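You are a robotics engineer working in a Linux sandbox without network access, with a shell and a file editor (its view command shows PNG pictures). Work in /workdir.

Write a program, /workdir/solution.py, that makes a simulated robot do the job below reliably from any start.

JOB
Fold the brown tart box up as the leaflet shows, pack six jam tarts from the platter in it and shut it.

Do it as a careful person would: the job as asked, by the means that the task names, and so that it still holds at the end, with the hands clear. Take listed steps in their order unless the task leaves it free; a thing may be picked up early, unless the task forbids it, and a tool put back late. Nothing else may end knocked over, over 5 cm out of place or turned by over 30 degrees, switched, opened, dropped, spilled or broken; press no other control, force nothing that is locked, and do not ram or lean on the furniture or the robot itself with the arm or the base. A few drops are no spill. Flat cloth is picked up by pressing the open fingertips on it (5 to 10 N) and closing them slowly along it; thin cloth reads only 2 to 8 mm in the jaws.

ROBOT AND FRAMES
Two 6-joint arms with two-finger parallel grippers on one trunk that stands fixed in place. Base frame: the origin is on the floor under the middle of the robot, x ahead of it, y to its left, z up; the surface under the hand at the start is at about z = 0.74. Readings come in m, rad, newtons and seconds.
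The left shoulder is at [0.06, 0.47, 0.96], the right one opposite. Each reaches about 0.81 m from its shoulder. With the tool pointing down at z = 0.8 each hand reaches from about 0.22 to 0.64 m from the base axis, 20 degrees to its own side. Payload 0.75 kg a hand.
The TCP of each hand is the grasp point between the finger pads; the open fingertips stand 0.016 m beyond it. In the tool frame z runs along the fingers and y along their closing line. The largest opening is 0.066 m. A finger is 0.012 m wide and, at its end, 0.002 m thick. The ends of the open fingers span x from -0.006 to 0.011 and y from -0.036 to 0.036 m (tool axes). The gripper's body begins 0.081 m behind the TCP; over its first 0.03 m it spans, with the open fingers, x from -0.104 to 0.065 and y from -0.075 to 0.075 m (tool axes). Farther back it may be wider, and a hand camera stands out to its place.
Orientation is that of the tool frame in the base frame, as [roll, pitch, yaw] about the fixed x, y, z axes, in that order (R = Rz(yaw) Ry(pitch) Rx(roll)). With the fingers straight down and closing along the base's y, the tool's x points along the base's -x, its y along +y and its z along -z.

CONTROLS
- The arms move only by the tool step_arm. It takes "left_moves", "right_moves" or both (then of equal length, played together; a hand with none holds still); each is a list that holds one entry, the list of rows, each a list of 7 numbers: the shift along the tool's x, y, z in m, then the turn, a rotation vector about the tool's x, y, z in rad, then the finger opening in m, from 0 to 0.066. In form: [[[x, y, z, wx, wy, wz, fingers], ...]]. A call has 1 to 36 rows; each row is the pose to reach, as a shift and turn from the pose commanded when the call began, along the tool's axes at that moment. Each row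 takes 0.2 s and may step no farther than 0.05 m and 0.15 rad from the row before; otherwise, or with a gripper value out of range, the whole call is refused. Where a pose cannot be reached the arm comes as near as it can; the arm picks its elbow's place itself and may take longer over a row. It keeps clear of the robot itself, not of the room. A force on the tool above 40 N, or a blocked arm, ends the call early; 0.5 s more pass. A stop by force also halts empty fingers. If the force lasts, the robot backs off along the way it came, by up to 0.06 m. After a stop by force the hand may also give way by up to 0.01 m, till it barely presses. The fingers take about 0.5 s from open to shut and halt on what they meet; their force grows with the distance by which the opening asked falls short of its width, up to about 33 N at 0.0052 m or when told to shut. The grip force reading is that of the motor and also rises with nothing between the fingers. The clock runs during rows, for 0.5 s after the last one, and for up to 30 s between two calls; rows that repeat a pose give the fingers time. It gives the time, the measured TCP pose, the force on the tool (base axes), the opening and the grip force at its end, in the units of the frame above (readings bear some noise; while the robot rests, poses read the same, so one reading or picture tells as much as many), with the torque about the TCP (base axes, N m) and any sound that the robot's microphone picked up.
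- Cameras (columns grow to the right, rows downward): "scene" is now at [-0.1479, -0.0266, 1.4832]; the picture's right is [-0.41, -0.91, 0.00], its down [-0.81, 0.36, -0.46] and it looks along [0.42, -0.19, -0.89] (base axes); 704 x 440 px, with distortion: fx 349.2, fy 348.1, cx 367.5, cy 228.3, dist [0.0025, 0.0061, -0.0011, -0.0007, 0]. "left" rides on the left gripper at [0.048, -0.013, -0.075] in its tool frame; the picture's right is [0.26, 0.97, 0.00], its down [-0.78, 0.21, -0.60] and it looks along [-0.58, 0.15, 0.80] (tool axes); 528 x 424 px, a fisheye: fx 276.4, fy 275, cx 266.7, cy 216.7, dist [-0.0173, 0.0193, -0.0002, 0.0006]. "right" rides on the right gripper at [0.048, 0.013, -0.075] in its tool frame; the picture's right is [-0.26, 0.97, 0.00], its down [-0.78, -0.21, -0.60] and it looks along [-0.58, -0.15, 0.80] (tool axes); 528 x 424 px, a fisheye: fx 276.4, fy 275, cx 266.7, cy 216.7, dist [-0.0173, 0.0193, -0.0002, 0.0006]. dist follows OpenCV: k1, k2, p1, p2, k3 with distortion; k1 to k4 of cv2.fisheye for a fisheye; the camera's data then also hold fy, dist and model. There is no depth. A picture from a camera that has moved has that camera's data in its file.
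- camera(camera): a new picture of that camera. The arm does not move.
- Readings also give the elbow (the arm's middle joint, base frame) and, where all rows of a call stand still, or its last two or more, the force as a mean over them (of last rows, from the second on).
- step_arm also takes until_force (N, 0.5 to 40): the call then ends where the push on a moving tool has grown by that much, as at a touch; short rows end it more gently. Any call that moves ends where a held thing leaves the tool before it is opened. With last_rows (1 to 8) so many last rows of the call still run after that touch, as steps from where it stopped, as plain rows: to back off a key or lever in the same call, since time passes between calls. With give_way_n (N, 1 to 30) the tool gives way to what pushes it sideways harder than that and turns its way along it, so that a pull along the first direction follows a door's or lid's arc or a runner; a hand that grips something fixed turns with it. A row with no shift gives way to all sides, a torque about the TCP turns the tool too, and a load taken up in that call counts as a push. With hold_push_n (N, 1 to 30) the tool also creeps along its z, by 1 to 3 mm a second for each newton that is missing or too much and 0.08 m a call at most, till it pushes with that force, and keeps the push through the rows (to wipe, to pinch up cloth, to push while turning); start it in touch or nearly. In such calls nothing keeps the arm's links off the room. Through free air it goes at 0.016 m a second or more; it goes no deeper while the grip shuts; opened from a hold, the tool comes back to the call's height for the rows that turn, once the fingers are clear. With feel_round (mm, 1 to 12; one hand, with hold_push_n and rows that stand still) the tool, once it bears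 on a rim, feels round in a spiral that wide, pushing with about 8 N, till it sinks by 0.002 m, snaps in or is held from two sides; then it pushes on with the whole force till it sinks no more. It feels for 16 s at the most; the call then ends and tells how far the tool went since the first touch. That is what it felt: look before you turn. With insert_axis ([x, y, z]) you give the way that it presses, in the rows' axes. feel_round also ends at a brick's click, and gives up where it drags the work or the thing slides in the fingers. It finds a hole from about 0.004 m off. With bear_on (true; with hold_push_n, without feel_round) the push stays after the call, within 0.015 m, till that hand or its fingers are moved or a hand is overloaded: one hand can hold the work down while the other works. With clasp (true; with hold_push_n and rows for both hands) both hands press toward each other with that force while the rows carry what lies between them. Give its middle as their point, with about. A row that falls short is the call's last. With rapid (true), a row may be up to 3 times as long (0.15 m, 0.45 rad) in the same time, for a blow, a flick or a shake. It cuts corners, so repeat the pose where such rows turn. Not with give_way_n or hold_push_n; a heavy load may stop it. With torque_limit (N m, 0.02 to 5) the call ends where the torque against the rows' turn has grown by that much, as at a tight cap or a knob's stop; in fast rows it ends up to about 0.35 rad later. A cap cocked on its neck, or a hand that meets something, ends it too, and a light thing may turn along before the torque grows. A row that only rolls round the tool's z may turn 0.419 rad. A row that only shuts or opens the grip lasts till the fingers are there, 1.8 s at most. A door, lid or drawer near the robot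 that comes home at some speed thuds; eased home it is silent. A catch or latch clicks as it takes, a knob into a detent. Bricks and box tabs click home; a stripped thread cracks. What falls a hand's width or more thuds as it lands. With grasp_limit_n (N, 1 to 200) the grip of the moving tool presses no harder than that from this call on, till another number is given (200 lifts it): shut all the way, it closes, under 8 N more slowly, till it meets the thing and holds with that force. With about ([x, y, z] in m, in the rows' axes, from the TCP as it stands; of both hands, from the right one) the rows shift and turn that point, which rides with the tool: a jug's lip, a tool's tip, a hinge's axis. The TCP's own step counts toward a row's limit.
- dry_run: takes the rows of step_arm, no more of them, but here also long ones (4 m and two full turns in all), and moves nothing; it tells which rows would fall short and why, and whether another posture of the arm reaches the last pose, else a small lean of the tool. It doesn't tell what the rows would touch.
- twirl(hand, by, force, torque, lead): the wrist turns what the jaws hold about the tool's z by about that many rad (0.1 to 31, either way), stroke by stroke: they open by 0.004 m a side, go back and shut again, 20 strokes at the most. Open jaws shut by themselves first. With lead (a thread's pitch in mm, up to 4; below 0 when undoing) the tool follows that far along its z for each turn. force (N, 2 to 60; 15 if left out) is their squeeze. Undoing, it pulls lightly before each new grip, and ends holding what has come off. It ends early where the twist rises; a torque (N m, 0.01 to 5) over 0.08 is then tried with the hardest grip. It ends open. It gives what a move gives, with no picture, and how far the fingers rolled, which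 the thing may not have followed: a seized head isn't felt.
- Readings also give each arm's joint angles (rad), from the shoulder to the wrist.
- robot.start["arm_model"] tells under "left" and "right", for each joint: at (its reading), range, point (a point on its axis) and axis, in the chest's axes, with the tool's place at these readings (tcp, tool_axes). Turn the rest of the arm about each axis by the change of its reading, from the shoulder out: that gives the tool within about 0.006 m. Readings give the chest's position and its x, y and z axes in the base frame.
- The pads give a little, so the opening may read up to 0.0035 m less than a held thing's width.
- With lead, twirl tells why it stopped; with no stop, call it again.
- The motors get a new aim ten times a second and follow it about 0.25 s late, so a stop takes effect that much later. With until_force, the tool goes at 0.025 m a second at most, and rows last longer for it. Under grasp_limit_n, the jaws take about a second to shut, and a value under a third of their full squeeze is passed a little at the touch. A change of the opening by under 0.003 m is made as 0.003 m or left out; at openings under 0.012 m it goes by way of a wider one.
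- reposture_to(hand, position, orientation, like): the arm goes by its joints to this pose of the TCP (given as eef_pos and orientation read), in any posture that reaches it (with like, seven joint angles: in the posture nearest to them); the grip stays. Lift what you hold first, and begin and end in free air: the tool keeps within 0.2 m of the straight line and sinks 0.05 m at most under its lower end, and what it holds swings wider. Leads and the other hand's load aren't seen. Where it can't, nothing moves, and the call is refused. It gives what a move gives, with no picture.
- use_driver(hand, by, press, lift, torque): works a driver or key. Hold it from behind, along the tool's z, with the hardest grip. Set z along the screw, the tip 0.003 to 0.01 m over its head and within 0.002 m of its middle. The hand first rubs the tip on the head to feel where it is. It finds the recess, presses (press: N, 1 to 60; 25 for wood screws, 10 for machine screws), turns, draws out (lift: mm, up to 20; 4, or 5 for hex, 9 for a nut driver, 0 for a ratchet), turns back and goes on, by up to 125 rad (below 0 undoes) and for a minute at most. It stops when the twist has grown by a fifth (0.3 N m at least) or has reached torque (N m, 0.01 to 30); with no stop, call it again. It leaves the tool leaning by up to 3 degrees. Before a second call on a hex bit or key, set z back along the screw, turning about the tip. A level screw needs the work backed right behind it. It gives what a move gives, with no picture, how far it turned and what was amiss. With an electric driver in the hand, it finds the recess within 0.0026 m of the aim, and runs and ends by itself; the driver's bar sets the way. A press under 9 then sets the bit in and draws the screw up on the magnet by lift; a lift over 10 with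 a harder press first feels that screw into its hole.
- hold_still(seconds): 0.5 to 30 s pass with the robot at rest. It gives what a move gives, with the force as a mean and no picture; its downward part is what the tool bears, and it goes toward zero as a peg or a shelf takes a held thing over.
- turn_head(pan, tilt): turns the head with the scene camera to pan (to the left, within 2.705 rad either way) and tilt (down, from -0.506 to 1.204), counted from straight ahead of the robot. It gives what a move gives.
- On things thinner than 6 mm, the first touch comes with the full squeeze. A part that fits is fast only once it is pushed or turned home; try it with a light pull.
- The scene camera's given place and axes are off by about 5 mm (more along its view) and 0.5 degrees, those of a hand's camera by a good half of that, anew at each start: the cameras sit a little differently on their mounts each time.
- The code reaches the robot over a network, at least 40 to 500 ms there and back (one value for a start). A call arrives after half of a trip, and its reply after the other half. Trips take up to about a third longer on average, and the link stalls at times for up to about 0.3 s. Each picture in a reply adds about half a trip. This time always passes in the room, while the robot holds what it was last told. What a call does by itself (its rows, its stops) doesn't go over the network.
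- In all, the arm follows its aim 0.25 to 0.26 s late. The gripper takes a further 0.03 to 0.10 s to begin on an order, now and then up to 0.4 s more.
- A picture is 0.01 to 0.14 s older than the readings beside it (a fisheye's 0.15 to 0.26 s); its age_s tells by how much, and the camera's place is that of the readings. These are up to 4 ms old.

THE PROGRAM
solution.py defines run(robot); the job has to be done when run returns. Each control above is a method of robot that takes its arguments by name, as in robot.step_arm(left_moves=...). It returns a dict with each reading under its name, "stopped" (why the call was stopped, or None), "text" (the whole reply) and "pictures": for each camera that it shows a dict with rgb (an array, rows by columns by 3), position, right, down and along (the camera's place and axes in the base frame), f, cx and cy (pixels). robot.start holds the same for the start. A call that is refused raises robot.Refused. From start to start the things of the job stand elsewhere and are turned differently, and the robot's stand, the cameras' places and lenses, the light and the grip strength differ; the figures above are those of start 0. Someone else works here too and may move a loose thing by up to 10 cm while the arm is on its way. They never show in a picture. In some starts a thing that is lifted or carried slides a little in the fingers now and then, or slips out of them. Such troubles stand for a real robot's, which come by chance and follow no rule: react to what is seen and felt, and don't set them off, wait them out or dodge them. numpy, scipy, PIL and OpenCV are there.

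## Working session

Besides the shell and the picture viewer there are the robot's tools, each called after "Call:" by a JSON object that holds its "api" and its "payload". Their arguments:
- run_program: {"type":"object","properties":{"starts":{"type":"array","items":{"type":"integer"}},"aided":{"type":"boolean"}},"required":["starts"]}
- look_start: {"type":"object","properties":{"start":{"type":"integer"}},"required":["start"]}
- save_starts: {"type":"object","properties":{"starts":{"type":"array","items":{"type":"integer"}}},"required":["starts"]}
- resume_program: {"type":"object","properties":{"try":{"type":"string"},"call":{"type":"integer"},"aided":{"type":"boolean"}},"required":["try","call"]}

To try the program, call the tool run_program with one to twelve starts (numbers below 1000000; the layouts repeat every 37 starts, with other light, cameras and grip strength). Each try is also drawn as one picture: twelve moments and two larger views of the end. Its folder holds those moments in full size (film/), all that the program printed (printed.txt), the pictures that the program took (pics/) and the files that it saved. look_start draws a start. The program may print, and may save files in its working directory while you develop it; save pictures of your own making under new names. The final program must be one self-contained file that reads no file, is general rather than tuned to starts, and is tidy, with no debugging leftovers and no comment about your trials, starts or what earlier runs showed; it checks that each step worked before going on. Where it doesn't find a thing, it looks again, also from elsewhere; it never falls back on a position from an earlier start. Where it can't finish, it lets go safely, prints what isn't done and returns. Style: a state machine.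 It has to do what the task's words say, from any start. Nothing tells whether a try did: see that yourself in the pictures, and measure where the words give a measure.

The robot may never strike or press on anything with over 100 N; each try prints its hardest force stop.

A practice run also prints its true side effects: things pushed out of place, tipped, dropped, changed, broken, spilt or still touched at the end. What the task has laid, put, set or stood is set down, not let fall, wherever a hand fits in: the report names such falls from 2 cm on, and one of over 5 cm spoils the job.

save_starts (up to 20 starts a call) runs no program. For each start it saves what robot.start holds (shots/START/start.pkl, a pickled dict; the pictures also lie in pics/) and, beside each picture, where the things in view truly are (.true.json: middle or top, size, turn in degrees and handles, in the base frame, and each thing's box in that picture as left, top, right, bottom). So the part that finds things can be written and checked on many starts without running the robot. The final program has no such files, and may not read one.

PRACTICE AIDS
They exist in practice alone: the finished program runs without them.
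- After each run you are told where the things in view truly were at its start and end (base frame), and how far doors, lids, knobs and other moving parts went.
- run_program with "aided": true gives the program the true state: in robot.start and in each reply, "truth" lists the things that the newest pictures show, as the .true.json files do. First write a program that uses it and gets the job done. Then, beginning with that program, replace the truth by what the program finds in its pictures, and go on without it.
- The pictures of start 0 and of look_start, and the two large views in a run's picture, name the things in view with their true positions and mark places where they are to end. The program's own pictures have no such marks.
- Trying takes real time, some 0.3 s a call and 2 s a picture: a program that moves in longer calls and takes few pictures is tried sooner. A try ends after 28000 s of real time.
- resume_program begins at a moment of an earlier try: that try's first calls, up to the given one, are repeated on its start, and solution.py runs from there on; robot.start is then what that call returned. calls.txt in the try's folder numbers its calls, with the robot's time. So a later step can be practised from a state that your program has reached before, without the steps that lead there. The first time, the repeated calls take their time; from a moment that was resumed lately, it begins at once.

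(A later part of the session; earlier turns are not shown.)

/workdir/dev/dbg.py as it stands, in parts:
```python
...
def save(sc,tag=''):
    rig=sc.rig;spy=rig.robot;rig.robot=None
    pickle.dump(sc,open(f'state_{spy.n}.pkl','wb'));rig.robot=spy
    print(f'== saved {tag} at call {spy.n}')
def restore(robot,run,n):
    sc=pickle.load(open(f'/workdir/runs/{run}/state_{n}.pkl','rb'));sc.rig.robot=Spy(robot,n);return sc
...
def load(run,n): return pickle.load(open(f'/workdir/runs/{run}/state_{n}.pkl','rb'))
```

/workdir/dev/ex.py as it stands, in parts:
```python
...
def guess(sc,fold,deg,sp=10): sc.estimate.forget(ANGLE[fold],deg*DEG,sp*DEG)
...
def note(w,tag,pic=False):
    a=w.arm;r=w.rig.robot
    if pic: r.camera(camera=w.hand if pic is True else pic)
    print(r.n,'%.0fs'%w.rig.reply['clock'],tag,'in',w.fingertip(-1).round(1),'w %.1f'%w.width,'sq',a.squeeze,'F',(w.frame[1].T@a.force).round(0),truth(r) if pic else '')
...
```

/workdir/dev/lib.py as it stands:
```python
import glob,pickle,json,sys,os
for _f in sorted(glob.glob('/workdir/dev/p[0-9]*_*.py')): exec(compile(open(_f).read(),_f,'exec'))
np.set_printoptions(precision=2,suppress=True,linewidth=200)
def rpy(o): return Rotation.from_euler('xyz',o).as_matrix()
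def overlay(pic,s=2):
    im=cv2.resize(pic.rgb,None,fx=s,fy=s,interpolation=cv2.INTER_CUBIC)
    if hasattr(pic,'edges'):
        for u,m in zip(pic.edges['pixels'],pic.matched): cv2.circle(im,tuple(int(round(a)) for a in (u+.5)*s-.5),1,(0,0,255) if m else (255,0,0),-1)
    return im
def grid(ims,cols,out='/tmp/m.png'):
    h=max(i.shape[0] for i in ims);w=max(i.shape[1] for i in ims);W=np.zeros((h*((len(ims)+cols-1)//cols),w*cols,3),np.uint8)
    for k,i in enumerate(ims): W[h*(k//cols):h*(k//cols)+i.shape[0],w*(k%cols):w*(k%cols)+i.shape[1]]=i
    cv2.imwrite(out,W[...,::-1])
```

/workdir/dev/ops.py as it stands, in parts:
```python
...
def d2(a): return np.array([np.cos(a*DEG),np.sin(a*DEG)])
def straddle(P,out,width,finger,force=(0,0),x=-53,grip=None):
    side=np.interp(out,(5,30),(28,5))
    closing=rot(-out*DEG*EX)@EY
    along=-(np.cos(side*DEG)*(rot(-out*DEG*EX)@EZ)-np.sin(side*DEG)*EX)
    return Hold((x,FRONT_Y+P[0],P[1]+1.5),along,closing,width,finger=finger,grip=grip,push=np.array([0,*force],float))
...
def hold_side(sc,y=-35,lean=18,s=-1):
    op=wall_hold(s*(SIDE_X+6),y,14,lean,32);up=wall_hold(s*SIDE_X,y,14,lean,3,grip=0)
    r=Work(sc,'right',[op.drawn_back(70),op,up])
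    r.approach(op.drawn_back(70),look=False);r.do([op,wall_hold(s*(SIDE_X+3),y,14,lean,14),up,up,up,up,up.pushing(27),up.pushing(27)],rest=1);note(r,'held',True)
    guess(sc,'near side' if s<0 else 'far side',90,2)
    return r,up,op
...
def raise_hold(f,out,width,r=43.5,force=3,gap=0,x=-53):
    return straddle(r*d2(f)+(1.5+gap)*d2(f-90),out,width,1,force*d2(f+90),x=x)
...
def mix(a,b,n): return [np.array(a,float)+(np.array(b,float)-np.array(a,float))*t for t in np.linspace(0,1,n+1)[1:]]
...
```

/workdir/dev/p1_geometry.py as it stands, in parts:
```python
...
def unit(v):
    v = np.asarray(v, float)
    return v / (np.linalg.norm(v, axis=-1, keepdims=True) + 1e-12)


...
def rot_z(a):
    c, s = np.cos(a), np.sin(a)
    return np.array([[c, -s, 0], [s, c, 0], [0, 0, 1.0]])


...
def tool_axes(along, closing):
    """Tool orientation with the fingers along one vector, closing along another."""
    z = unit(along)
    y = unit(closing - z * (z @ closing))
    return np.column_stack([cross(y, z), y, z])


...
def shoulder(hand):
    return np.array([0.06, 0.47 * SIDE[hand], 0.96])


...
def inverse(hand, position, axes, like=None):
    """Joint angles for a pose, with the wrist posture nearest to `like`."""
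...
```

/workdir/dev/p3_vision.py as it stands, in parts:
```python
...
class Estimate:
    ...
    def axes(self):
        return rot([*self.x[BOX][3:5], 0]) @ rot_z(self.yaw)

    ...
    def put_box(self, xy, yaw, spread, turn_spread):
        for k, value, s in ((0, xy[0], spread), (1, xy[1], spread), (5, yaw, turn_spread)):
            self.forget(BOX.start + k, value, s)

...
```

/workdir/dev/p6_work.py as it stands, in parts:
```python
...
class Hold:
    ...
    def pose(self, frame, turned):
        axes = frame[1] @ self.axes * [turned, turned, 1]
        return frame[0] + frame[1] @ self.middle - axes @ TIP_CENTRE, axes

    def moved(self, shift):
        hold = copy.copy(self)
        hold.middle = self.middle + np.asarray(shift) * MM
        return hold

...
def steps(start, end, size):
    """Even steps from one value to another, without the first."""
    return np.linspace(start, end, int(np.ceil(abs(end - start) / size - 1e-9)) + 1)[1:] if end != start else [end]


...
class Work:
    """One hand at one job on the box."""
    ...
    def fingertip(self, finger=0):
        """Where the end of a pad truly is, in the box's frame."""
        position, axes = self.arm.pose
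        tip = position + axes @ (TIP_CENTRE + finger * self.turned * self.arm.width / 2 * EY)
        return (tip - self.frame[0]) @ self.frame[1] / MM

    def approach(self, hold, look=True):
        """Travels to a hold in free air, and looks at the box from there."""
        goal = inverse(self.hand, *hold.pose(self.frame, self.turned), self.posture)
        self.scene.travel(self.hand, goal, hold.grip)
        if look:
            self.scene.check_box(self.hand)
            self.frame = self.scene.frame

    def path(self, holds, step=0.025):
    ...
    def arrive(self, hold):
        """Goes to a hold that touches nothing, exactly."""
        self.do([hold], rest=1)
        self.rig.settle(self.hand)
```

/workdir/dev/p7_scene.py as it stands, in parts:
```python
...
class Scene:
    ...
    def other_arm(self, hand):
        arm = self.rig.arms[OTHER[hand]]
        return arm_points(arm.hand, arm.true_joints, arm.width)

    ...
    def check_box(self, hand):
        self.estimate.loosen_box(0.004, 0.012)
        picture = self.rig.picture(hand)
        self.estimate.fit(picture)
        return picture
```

Call:
{"api": "resume_program", "payload": {"try": "092_start3", "call": 229, "aided": true}}

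```text
start 3: the program ran to its end; ended at 450 s after 51 calls; force stops 0; side effects: tart box front is still touched; tart box inner is still touched; tart box right side is still touched; picture: runs/101_start3/film.png
truly, at the start (base frame, m): brown tart box middle [0.439, -0.214, 0.742], turned 173.0 degrees; jam tart middle [0.573, 0.11, 0.761], turned 18.0 degrees; brown tart box inside top [0.438, -0.215, 0.743], turned 173.0 degrees; jam tart middle [0.577, 0.196, 0.761], turned 42.0 degrees; jam tart middle [0.566, 0.018, 0.761], turned 32.0 degrees; jam tart middle [0.491, 0.204, 0.761], turned 78.0 degrees; jam tart middle [0.486, 0.11, 0.761], turned 1.0 degrees; jam tart middle [0.483, 0.027, 0.761], turned 43.0 degrees; brown tart box front wall middle [0.454, -0.091, 0.742], turned to -0.1 degrees (shut 90.0, open 0.0); brown tart box right front ear middle [0.338, -0.074, 0.742], turned to 0.0 degrees (shut 90.0, open 0.0); brown tart box wall top middle [0.458, -0.067, 0.742], turned to -0.0 degrees (shut 90.0, open 0.0); brown tart box right side middle [0.321, -0.198, 0.742], turned to 0.0 degrees (shut 90.0, open 0.0); brown tart box inner wall middle [0.461, -0.042, 0.742], turned to -0.0 degrees (shut 90.0, open 0.0); brown tart box left front ear middle [0.572, -0.104, 0.742], turned to 0.0 degrees (shut 90.0, open 0.0); brown tart box left side middle [0.556, -0.229, 0.742], turned to 0.0 degrees (shut 90.0, open 0.0); platter middle [0.529, 0.111, 0.745], turned -3.0 degrees
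truly, at the end (base frame, m): brown tart box middle [0.409, -0.211, 0.741], turned 174.0 degrees; jam tart middle [0.574, 0.114, 0.761], turned 17.0 degrees; brown tart box inside top [0.409, -0.212, 0.743], turned 174.0 degrees; jam tart middle [0.579, 0.2, 0.761], turned 41.0 degrees; jam tart middle [0.565, 0.023, 0.761], turned 31.0 degrees; jam tart middle [0.493, 0.209, 0.761], turned 77.0 degrees; jam tart middle [0.487, 0.116, 0.761], turned 1.0 degrees; jam tart middle [0.483, 0.033, 0.761], turned 43.0 degrees; brown tart box right front ear middle [0.351, -0.105, 0.763], turned to 90.0 degrees (shut 90.0, open 0.0); brown tart box right side middle [0.313, -0.2, 0.763], turned to 89.0 degrees (shut 90.0, open 0.0); brown tart box wall top middle [0.42, -0.112, 0.787], turned to 37.2 degrees (shut 90.0, open 0.0); brown tart box inner wall middle [0.419, -0.119, 0.769], turned to 127.6 degrees (shut 90.0, open 0.0); brown tart box front wall middle [0.42, -0.11, 0.763], turned to 90.6 degrees (shut 90.0, open 0.0); brown tart box right back ear middle [0.327, -0.3, 0.763], turned to 90.0 degrees (shut 90.0, open 0.0); brown tart box back wall middle [0.396, -0.331, 0.751], turned to 25.2 degrees (shut 90.0, open 0.0); brown tart box left back ear middle [0.472, -0.317, 0.764], turned to 88.1 degrees (shut 90.0, open 0.0)
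truly, parts that move: brown tart box front wall turns from 90 (shut) to 0 (open) degrees: -0.1 at the start, -0.1 to 91.6 on the way, 90.6 at the end; brown tart box right front ear turns from 90 (shut) to 0 (open) degrees: 0 at the start, 0 to 113.8 on the way, 90 at the end; brown tart box wall top turns from 90 (shut) to 0 (open) degrees: -0 at the start, -0 to 37.2 on the way, 37.2 at the end; brown tart box right side turns from 90 (shut) to 0 (open) degrees: 0 at the start, 0 to 89.2 on the way, 89 at the end; brown tart box inner wall turns from 90 (shut) to 0 (open) degrees: -0 at the start, -0 to 131.7 on the way, 127.6 at the end; brown tart box left front ear turns from 90 (shut) to 0 (open) degrees: 0 at the start, 0 to 85.5 on the way, 85.5 at the end; brown tart box left side turns from 90 (shut) to 0 (open) degrees: 0 at the start, 0 to 80.8 on the way, 80.8 at the end; brown tart box right back ear turns from 90 (shut) to 0 (open) degrees: 90 at the start, 90 to 90 on the way, 90 at the end
06, -0.206] -5.0 tilt 0
261 428s under [-50.1 145.7   4.9] in [-49.8 104.3  44.4] w 57.3 sq 1.0 F [-6. 11.  6.] near side=88.5 near front ear=63.9 inner=56.5 top=1.1 front=8.5 near back ear=90.0 far front ear=66.7 back=25.1 box=[0.406, -0.206] -5.0 tilt 0
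263 430s 36 in [-48.9 103.   57.8] w 57.8 sq 2.5 F [ 6. -3. -8.] near side=83.4 near front ear=66.2 inner=56.5 top=1.5 front=20.9 near back ear=90.0 far front ear=66.7 back=25.1 box=[0.406, -0.206] -5.0 tilt 0
265 433s raised [-46.4 108.4  43.5] in [-46.4  77.9  92. ] w 57.3 sq 1.0 F [-2.  8.  1.] near side=88.3 near front ear=88.7 inner=56.5 top=1.3 front=79.9 near back ear=90.0 back=25.2 far back ear=88.1 box=[0.408, -0.207] -5.0 tilt 0
== saved  at call 265
267 435s touch in [-52.8  78.5  67.8] w 42.5 sq 1.0 F [-2.  5.  5.] near side=88.6 near front ear=89.1 top=3.2 inner=69.3 front=84.5 near back ear=90.0 back=25.2 far back ear=88.1 box=[0.408, -0.207] -5.0 tilt 0
269 437s roof in [-52.5  72.1  62. ] w 43.2 sq 3.1 F [-3.  4. 10.] near side=88.6 near front ear=90.0 top=4.1 inner=72.5 front=90.6 near back ear=90.0 back=25.2 far back ear=88.1 box=[0.408, -0.207] -5.0 tilt 0
== saved  at call 269
271 441s wiggle in [-52.3  72.9  54.6] w 41.5 sq 3.5 F [-2.  2. 10.] near front ear=90.1 near side=88.8 top=5.1 inner=85.6 front=90.6 near back ear=90.0 back=25.2 far back ear=88.1 box=[0.408, -0.207] -5.0 tilt 0
== saved  at call 271
273 443s down in [-51.3  72.8  50.7] w 36.5 sq 5.8 F [-9. 15. 20.] near side=88.3 near front ear=113.3 top=9.1 inner=86.0 front=91.6 near back ear=90.0 back=25.2 far side=78.8 box=[0.408, -0.207] -5.0 tilt 0
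== saved  at call 273
275 445s 24 in [-50.9  73.5  48.1] w 34.5 sq 27.7 F [-12.  19.  23.] near side=88.4 near front ear=112.1 top=2.5 inner=97.7 front=91.5 near back ear=90.0 back=25.2 far side=80.8 box=[0.408, -0.208] -5.0 tilt 0
277 447s 16 in [-44.6  86.1  36.4] w 19.2 sq 6.4 F [-4. 11. 16.] near front ear=90.0 near side=88.9 top=11.5 inner=131.7 front=90.6 near back ear=90.0 back=25.2 far back ear=88.1 box=[0.409, -0.21] -6.0 tilt 0
279 450s shut in [-44.1  92.   31.6] w 12.3 sq 32.5 F [-6. 12. 17.] near front ear=90.0 near side=88.9 top=34.8 inner=128.2 front=90.6 near back ear=90.0 back=25.2 far back ear=88.1 box=[0.409, -0.21] -6.0 tilt 0
280 450s scene in [-44.1  92.   31.6] w 12.3 sq 32.5 F [-6. 12. 17.] near front ear=90.0 near side=89.0 top=36.4 inner=127.9 front=90.6 near back ear=90.0 back=25.2 far back ear=88.1 box=[0.409, -0.21] -6.0 tilt 0
== saved  at call 280
```

```bash
cd /workdir/runs/101_start3; ls pics | tail -30; cat printed.txt | cut -c1-260 | head -24; python - <<'E'
import sys;sys.path.insert(0,'/workdir/dev')
from lib import *
fs=sorted(glob.glob('pics/*_left.png'))[-8:]
print(fs)
grid([cv2.imread(f)[...,::-1] for f in fs[2:]],3)
E
```

```text
296_right.json
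296_right.png
299_right.json
299_right.png
301_left.json
301_left.png
304_left.json
304_left.png
306_left.json
306_left.png
309_left.json
309_left.png
311_left.json
311_left.png
313_left.json
313_left.png
315_left.json
315_left.png
317_left.json
317_left.png
319_left.json
319_left.png
321_left.json
321_left.png
323_left.json
323_left.png
325_left.json
325_left.png
326_scene.json
326_scene.png
   look 232 0.49 [ 420. -280.] -3.0 {'front': 20.6, 'back': 31.1, 'lid': -7.5, 'far side': 76.8, 'far front ear': 67.0, 'far back ear': 87.5, 'near side': 73.0, 'near front ear': 65.8, 'near back ear': 90.1} | far side=71.4 near side=73.1 far back ear=88.2 nea
   look 234 0.59 [ 416.64 -273.88] -4.3 {'front': 20.8, 'back': 30.6, 'lid': -6.9, 'far side': 76.6, 'far front ear': 67.1, 'far back ear': 87.4, 'near side': 73.1, 'near front ear': 65.7, 'near back ear': 90.0} | top=0.3 front=21.2 near front ear=63.3 far fro
240 392s start r 15.0 in [-31.5 150.   24.7] w 40.8 sq 0.1 F [ 4.  5. -1.] top=0.3 front=20.3 near front ear=63.3 far front ear=66.9 near side=73.1 far side=71.4 box=[0.418, -0.283] -5.0 tilt 0
242 395s clamp in [-30.6 153.1  39.7] w 7.0 sq 5.3 F [3. 6. 1.] inner=18.1 top=10.2 front=26.4 near front ear=63.3 far front ear=66.8 near side=73.1 far side=71.4 near back ear=90.0 box=[0.419, -0.284] -5.0 tilt 0
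244 398s 100 in [-32.  149.   18.8] w 7.7 sq 7.2 F [ 0.  1. 10.] inner=75.7 top=7.0 near front ear=63.3 far front ear=66.8 near side=73.1 far side=71.4 near back ear=90.0 box=[0.421, -0.286] -3.0 tilt 0
246 400s most in [-32.5 142.5   8.4] w 2.0 sq 29.5 F [3. 3. 2.] inner=106.9 top=9.4 near front ear=63.3 far front ear=66.8 near side=73.1 far side=71.4 near back ear=90.0 box=[0.418, -0.288] -4.0 tilt 0
   look 248 0.14 [ 416.64 -273.88] -4.3 {'front': 15.0, 'top': 15.0, 'inner': 70.0, 'back': 30.6, 'lid': -6.9, 'far side': 76.6, 'far front ear': 67.1, 'far back ear': 87.4, 'near side': 73.1, 'near front ear': 65.7, 'near back ear': 90.0} | inner=57.7 top=1.2
== saved  at call 248
   look 251 0.48 [ 402. -186.] -3.0 {'front': 15.0, 'top': 15.0, 'inner': 70.0, 'back': 30.6, 'lid': -6.9, 'far side': 76.6, 'far front ear': 67.1, 'far back ear': 87.4, 'near side': 73.1, 'near front ear': 65.7, 'near back ear': 90.0} | near side=73.0 far sid
== saved  at call 251
254 418s held in [-95.4 -31.6  19.6] w 1.8 sq 33.2 F [-4. -4. 29.] near side=89.2 near back ear=90.0 back=25.1 near front ear=63.6 front=7.0 far back ear=88.1 far side=71.4 box=[0.405, -0.206] -5.0 tilt 0
   look 256 0.59 [ 410.06 -200.08] -4.4 {'front': 2.7, 'top': 45.0, 'inner': 137.7, 'back': 30.6, 'lid': -6.9, 'far side': 76.6, 'far front ear': 67.1, 'far back ear': 87.4, 'near side': 93.6, 'near front ear': 65.7, 'near back ear': 90.0} | near side=89.1 nea
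259 426s start [-52.7 165.4   7. ] in [-52.9 124.3  46.6] w 57.0 sq 0.2 F [-3.  3.  2.] near side=89.1 near front ear=63.7 inner=56.5 top=1.2 front=7.0 near back ear=90.0 back=25.1 far front ear=66.7 box=[0.406, -0.206] -5.0 tilt 0
261 428s under [-50.1 145.7   4.9] in [-49.8 104.3  44.4] w 57.3 sq 1.0 F [-6. 11.  6.] near side=88.5 near front ear=63.9 inner=56.5 top=1.1 front=8.5 near back ear=90.0 far front ear=66.7 back=25.1 box=[0.406, -0.206] -5.0 tilt 0
263 430s 36 in [-48.9 103.   57.8] w 57.8 sq 2.5 F [ 6. -3. -8.] near side=83.4 near front ear=66.2 inner=56.5 top=1.5 front=20.9 near back ear=90.0 far front ear=66.7 back=25.1 box=[0.406, -0.206] -5.0 tilt 0
265 433s raised [-46.4 108.4  43.5] in [-46.4  77.9  92. ] w 57.3 sq 1.0 F [-2.  8.  1.] near side=88.3 near front ear=88.7 inner=56.5 top=1.3 front=79.9 near back ear=90.0 back=25.2 far back ear=88.1 box=[0.408, -0.207] -5.0 tilt 0
== saved  at call 265
267 435s touch in [-52.8  78.5  67.8] w 42.5 sq 1.0 F [-2.  5.  5.] near side=88.6 near front ear=89.1 top=3.2 inner=69.3 front=84.5 near back ear=90.0 back=25.2 far back ear=88.1 box=[0.408, -0.207] -5.0 tilt 0
269 437s roof in [-52.5  72.1  62. ] w 43.2 sq 3.1 F [-3.  4. 10.] near side=88.6 near front ear=90.0 top=4.1 inner=72.5 front=90.6 near back ear=90.0 back=25.2 far back ear=88.1 box=[0.408, -0.207] -5.0 tilt 0
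== saved  at call 269
271 441s wiggle in [-52.3  72.9  54.6] w 41.5 sq 3.5 F [-2.  2. 10.] near front ear=90.1 near side=88.8 top=5.1 inner=85.6 front=90.6 near back ear=90.0 back=25.2 far back ear=88.1 box=[0.408, -0.207] -5.0 tilt 0
== saved  at call 271
273 443s down in [-51.3  72.8  50.7] w 36.5 sq 5.8 F [-9. 15. 20.] near side=88.3 near front ear=113.3 top=9.1 inner=86.0 front=91.6 near back ear=90.0 back=25.2 far side=78.8 box=[0.408, -0.207] -5.0 tilt 0
== saved  at call 273
['pics/311_left.png', 'pics/313_left.png', 'pics/315_left.png', 'pics/317_left.png', 'pics/319_left.png', 'pics/321_left.png', 'pics/323_left.png', 'pics/325_left.png']
```

View /tmp/m.png

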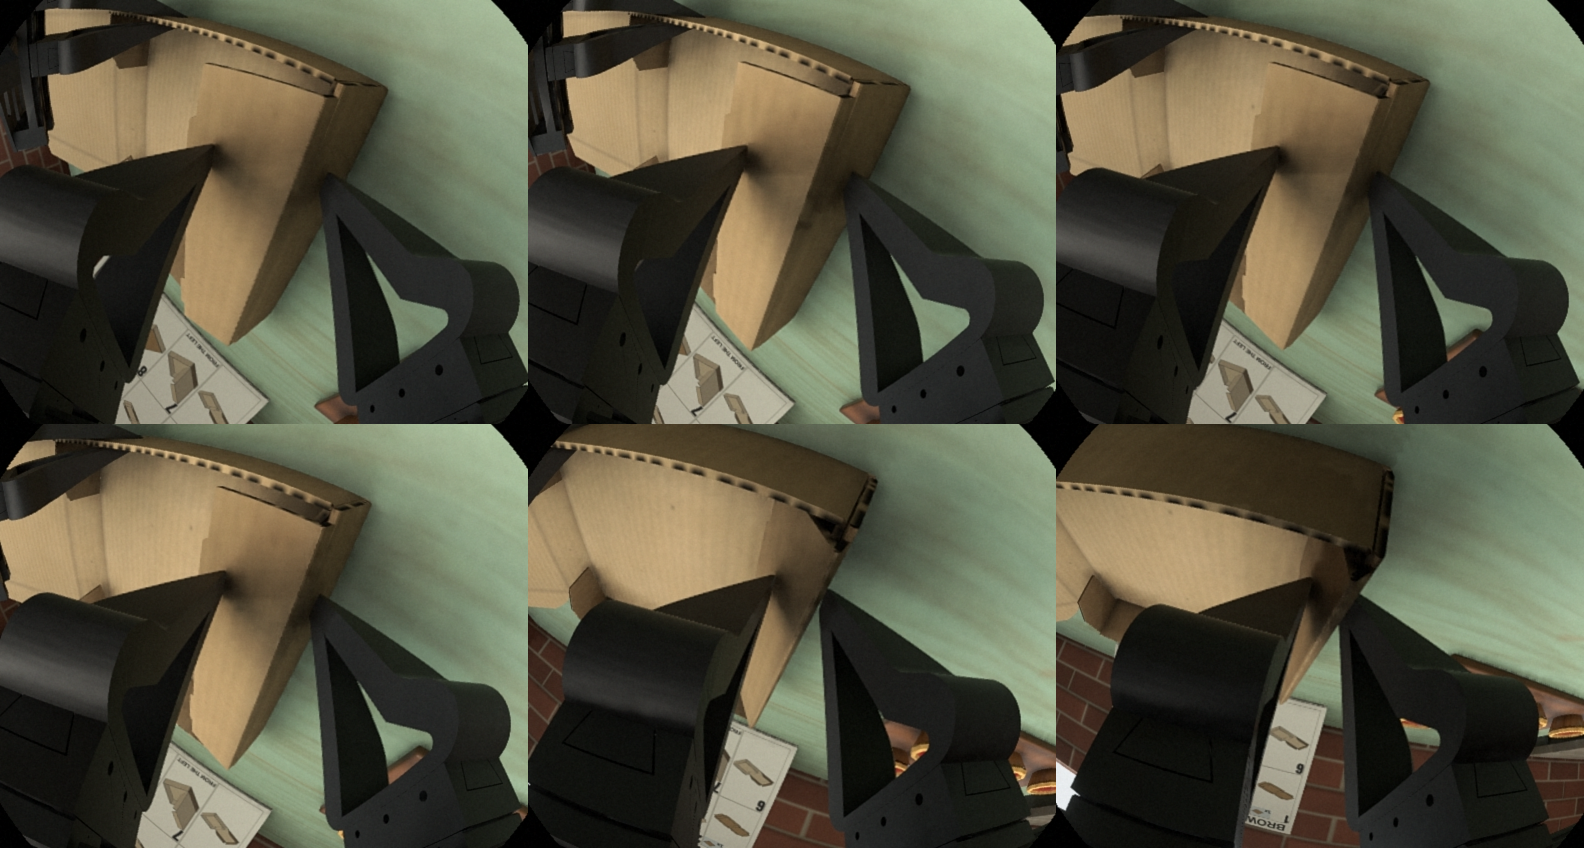

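```bash
cd /workdir; cat >> dev/ops2.py <<'E'
def roof_point(f,t2,t3,rho):
    tot=f+t2+t3;return 43*d2(f)+6.8*d2(f+t2)+rho*d2(tot)+1.5*d2(tot-90),d2(tot-90)
def ab_hold(f,t2,t3,out,side,gap,force,rho=22,lead=0,w=60,tw=10):
    P,n=roof_point(f,t2,t3,rho)
    along=-unit(np.array([-np.tan(side*DEG),np.tan(out*DEG),1]));closing=rot_z(tw*DEG)@EX
    ax=tool_axes(along,closing);N=np.array([0,*n])
    tip=np.array([-98-gap+w*ax[0,1],FRONT_Y+P[0],P[1]+1.5])+(lead+5*abs(ax[:,0]@N))*N
    d=d2(min(f+t2+t3+90,262))
    return Hold(tip,along,closing,w,finger=1,push=np.array([0,*d])*force)
def raise_only(sc):
    def RH(a): return raise_hold(a,44,4,r=41,force=np.interp(a,(20,88),(3,6)))
    R=[RH(a) for a in steps(8,94,7)]
    low=lambda u,z,push=0: straddle((u,z-1.5),44,4,1,(0,-push))
    first=low(68,14)
    w=Work(sc,'left',[first.moved(50*EZ),first]+R[::3])
    w.approach(first.moved(50*EZ));w.arrive(low(64,7));note(w,'start %s'%w.fingertip(1).round(1),True)
    w.do([low(56,4),low(48,4),low(40,4),low(40,4)]+R,10,rest=1);note(w,'raised %s'%w.fingertip(1).round(1),True)
    w.do([raise_hold(a,44,4,r=41,force=0) for a in steps(94,40,10)]+[low(60,40),low(70,90)],rest=1)
    guess(sc,'front',42,5)
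E
cat > solution.py <<'E'
import sys;sys.path.insert(0,'/workdir/dev')
from ops2 import *
def run(robot):
    sc=restore(robot,'101_start3',251);r=sc.rig.robot;e=sc.estimate
    e.put_box((.402,-.198),-3*DEG,.006,.02);guess(sc,'top',1,1);guess(sc,'inner',57,2);guess(sc,'front',8,2);sc.check_box('right')
    held=hold_side(sc,s=1);guess(sc,'near side',73,2)
    raise_only(sc);save(sc)
    K=[(42,1,57,40,24,22,0),(58,2,61,35,26,18,2),(72,3,66,30,28,0,3),(90,5,76,22,28,0,5),(90,12,98,15,24,0,8),(90,25,110,10,18,0,8)]
    first=ab_hold(*K[0],lead=12)
    plan=[first.moved(40*EZ),first]+[ab_hold(*k) for k in K]
    why('left',plan,sc.frame,sc.obstacles,sc.other_arm('left'))
    w=Work(sc,'left',plan)
    w.approach(first.moved(40*EZ));w.arrive(first);note(w,'start',True)
    for a,b in zip(K,K[1:]):
        w.do([ab_hold(*k) for k in [a]+mix(a,b,4)],rest=1);note(w,'%s B %s want %s'%(b[:3],w.fingertip(1).round(1),(ab_hold(*b).middle/MM+30*ab_hold(*b).axes[:,1]).round(1)),True)
    note(w,'scene','scene');save(sc)
E
cat > /tmp/t.py <<'E'
import sys;sys.path.insert(0,'/workdir/dev')
from ops2 import *
sc=load('101_start3',251);sc.estimate.put_box((.402,-.198),-3*DEG,.006,.02)
K=[(42,1,57,40,24,22,0),(58,2,61,35,26,18,2),(72,3,66,30,28,0,3),(90,5,76,22,28,0,5),(90,12,98,15,24,0,8),(90,25,110,10,18,0,8)]
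for k in K:
    h=ab_hold(*k);print(k,(h.middle/MM-30*h.axes[:,1]).round(1),(h.middle/MM+30*h.axes[:,1]).round(1))
first=ab_hold(*K[0],lead=12)
why('left',[first.moved(40*EZ),first]+[ab_hold(*k) for k in K],sc.frame,sc.obstacles)
E
python /tmp/t.py
```

```text
(42, 1, 57, 40, 24, 22, 0) [-120.   120.7   47.9] [-63.7 139.3  57.4]
(58, 2, 61, 35, 26, 18, 2) [-116.    99.5   51.4] [-60.9 119.4  64.4]
(72, 3, 66, 30, 28, 0, 3) [-98.   80.2  47.6] [-44.2 100.9  64.3]
(90, 5, 76, 22, 28, 0, 5) [-98.   60.4  37.3] [-45.   79.8  57.7]
(90, 12, 98, 15, 24, 0, 8) [-98.   61.6  28.2] [-43.8  78.   48. ]
(90, 25, 110, 10, 18, 0, 8) [-98.   65.6  23.3] [-41.8  79.2  39.1]
left 1 reach 0.596 q4 0.03..1.14 margin [1.82 0.05 0.25 2.29 1.05 2.04] gaps [ 23.62 102.24 211.41 248.01 196.56 194.76 140.54 118.57] 
left 1 reach 0.596 q4 -1.14..-0.03 margin [ 1.82  0.05  0.25 -0.57  0.69 -0.32] gaps [ 23.62 102.24 211.41 248.01 196.56 194.76 140.54 118.57] 
left -1 reach 0.588 q4 0.02..1.08 margin [ 1.82  0.11  0.38  1.24  1.11 -0.37] gaps [ 23.2  102.24 210.96 247.3  195.58 187.54 139.78 117.75] 
left -1 reach 0.588 q4 -1.08..-0.02 margin [ 1.82  0.11  0.38 -0.6   0.75  0.98] gaps [ 23.2  102.24 210.96 247.3  195.58 187.54 139.78 117.75] 
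```

```bash
cd /workdir; cat > /tmp/t.py <<'E'
import sys;sys.path.insert(0,'/workdir/dev')
from ops2 import *
sc=load('101_start3',251);sc.estimate.put_box((.402,-.198),-3*DEG,.006,.02)
K=[(42,1,57,22,15,20,0),(58,2,61,22,20,20,2),(72,3,66,22,25,20,3),(90,4,72,22,30,18,4),(90,5,76,22,30,0,4),(90,12,98,20,26,0,8),(90,25,110,18,22,0,8)]
for k in K:
    h=ab_hold(*k,w=64,tw=0);p,r=h.pose(sc.frame,1);q=inverse('left',p,r);print(k,(h.middle/MM-32*h.axes[:,1]).round(1),(h.middle/MM+32*h.axes[:,1]).round(1),q,np.linalg.norm(p-WRIST_TO_TCP*r[:,2]-shoulder('left')).round(3))
E
python /tmp/t.py
```

```text
(42, 1, 57, 22, 15, 20, 0) [-118.   134.7   43.3] [-55.9 140.5  57.6] [ 1.13  0.72  1.41 -0.07  0.56 -0.4 ] 0.498
(58, 2, 61, 22, 20, 20, 2) [-118.   112.8   46.1] [-57.4 120.4  65. ] [ 1.18  0.76  1.33 -0.25  0.58 -0.21] 0.51
(72, 3, 66, 22, 25, 20, 3) [-118.    92.    41.6] [-59.3 101.5  65.1] [ 1.23  0.82  1.25 -0.42  0.61 -0.03] 0.523
(90, 4, 72, 22, 30, 18, 4) [-116.    69.1   30.7] [-59.6  80.4  58.7] [ 1.27  0.9   1.14 -0.57  0.66  0.12] 0.54
(90, 5, 76, 22, 30, 0, 4) [-98.   68.5  29.3] [-41.6  79.8  57.3] [ 1.24  0.93  1.08 -0.54  0.66  0.06] 0.547
(90, 12, 98, 20, 26, 0, 8) [-98.   68.9  23. ] [-39.8  78.   48.1] [ 1.22  0.97  1.01 -0.41  0.72 -0.08] 0.557
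(90, 25, 110, 18, 22, 0, 8) [-98.   72.   17.5] [-38.3  79.1  39.3] [ 1.2   1.01  0.94 -0.3   0.79 -0.19] 0.565
```

```bash
cd /workdir; ls; wc -l dev/*.py; cat solution.py
```

```text
dev
pics
runs
shots
solution.py
start0
    32 dev/ba.py
    83 dev/ba2.py
    29 dev/base.py
    25 dev/cam.py
    40 dev/dbg.py
    36 dev/ex.py
    27 dev/feas.py
    55 dev/fit0.py
    26 dev/kin.py
    13 dev/lib.py
    12 dev/mont.py
   325 dev/ops.py
   294 dev/ops2.py
   125 dev/p1_geometry.py
   115 dev/p2_box.py
   317 dev/p3_vision.py
   206 dev/p4_motion.py
    97 dev/p5_room.py
   146 dev/p6_work.py
    34 dev/p7_scene.py
  2037 total
import sys;sys.path.insert(0,'/workdir/dev')
from ops2 import *
def run(robot):
    sc=restore(robot,'101_start3',251);r=sc.rig.robot;e=sc.estimate
    e.put_box((.402,-.198),-3*DEG,.006,.02);guess(sc,'top',1,1);guess(sc,'inner',57,2);guess(sc,'front',8,2);sc.check_box('right')
    held=hold_side(sc,s=1);guess(sc,'near side',73,2)
    raise_only(sc);save(sc)
    K=[(42,1,57,40,24,22,0),(58,2,61,35,26,18,2),(72,3,66,30,28,0,3),(90,5,76,22,28,0,5),(90,12,98,15,24,0,8),(90,25,110,10,18,0,8)]
    first=ab_hold(*K[0],lead=12)
    plan=[first.moved(40*EZ),first]+[ab_hold(*k) for k in K]
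    why('left',plan,sc.frame,sc.obstacles,sc.other_arm('left'))
    w=Work(sc,'left',plan)
    w.approach(first.moved(40*EZ));w.arrive(first);note(w,'start',True)
    for a,b in zip(K,K[1:]):
        w.do([ab_hold(*k) for k in [a]+mix(a,b,4)],rest=1);note(w,'%s B %s want %s'%(b[:3],w.fingertip(1).round(1),(ab_hold(*b).middle/MM+30*ab_hold(*b).axes[:,1]).round(1)),True)
    note(w,'scene','scene');save(sc)
```

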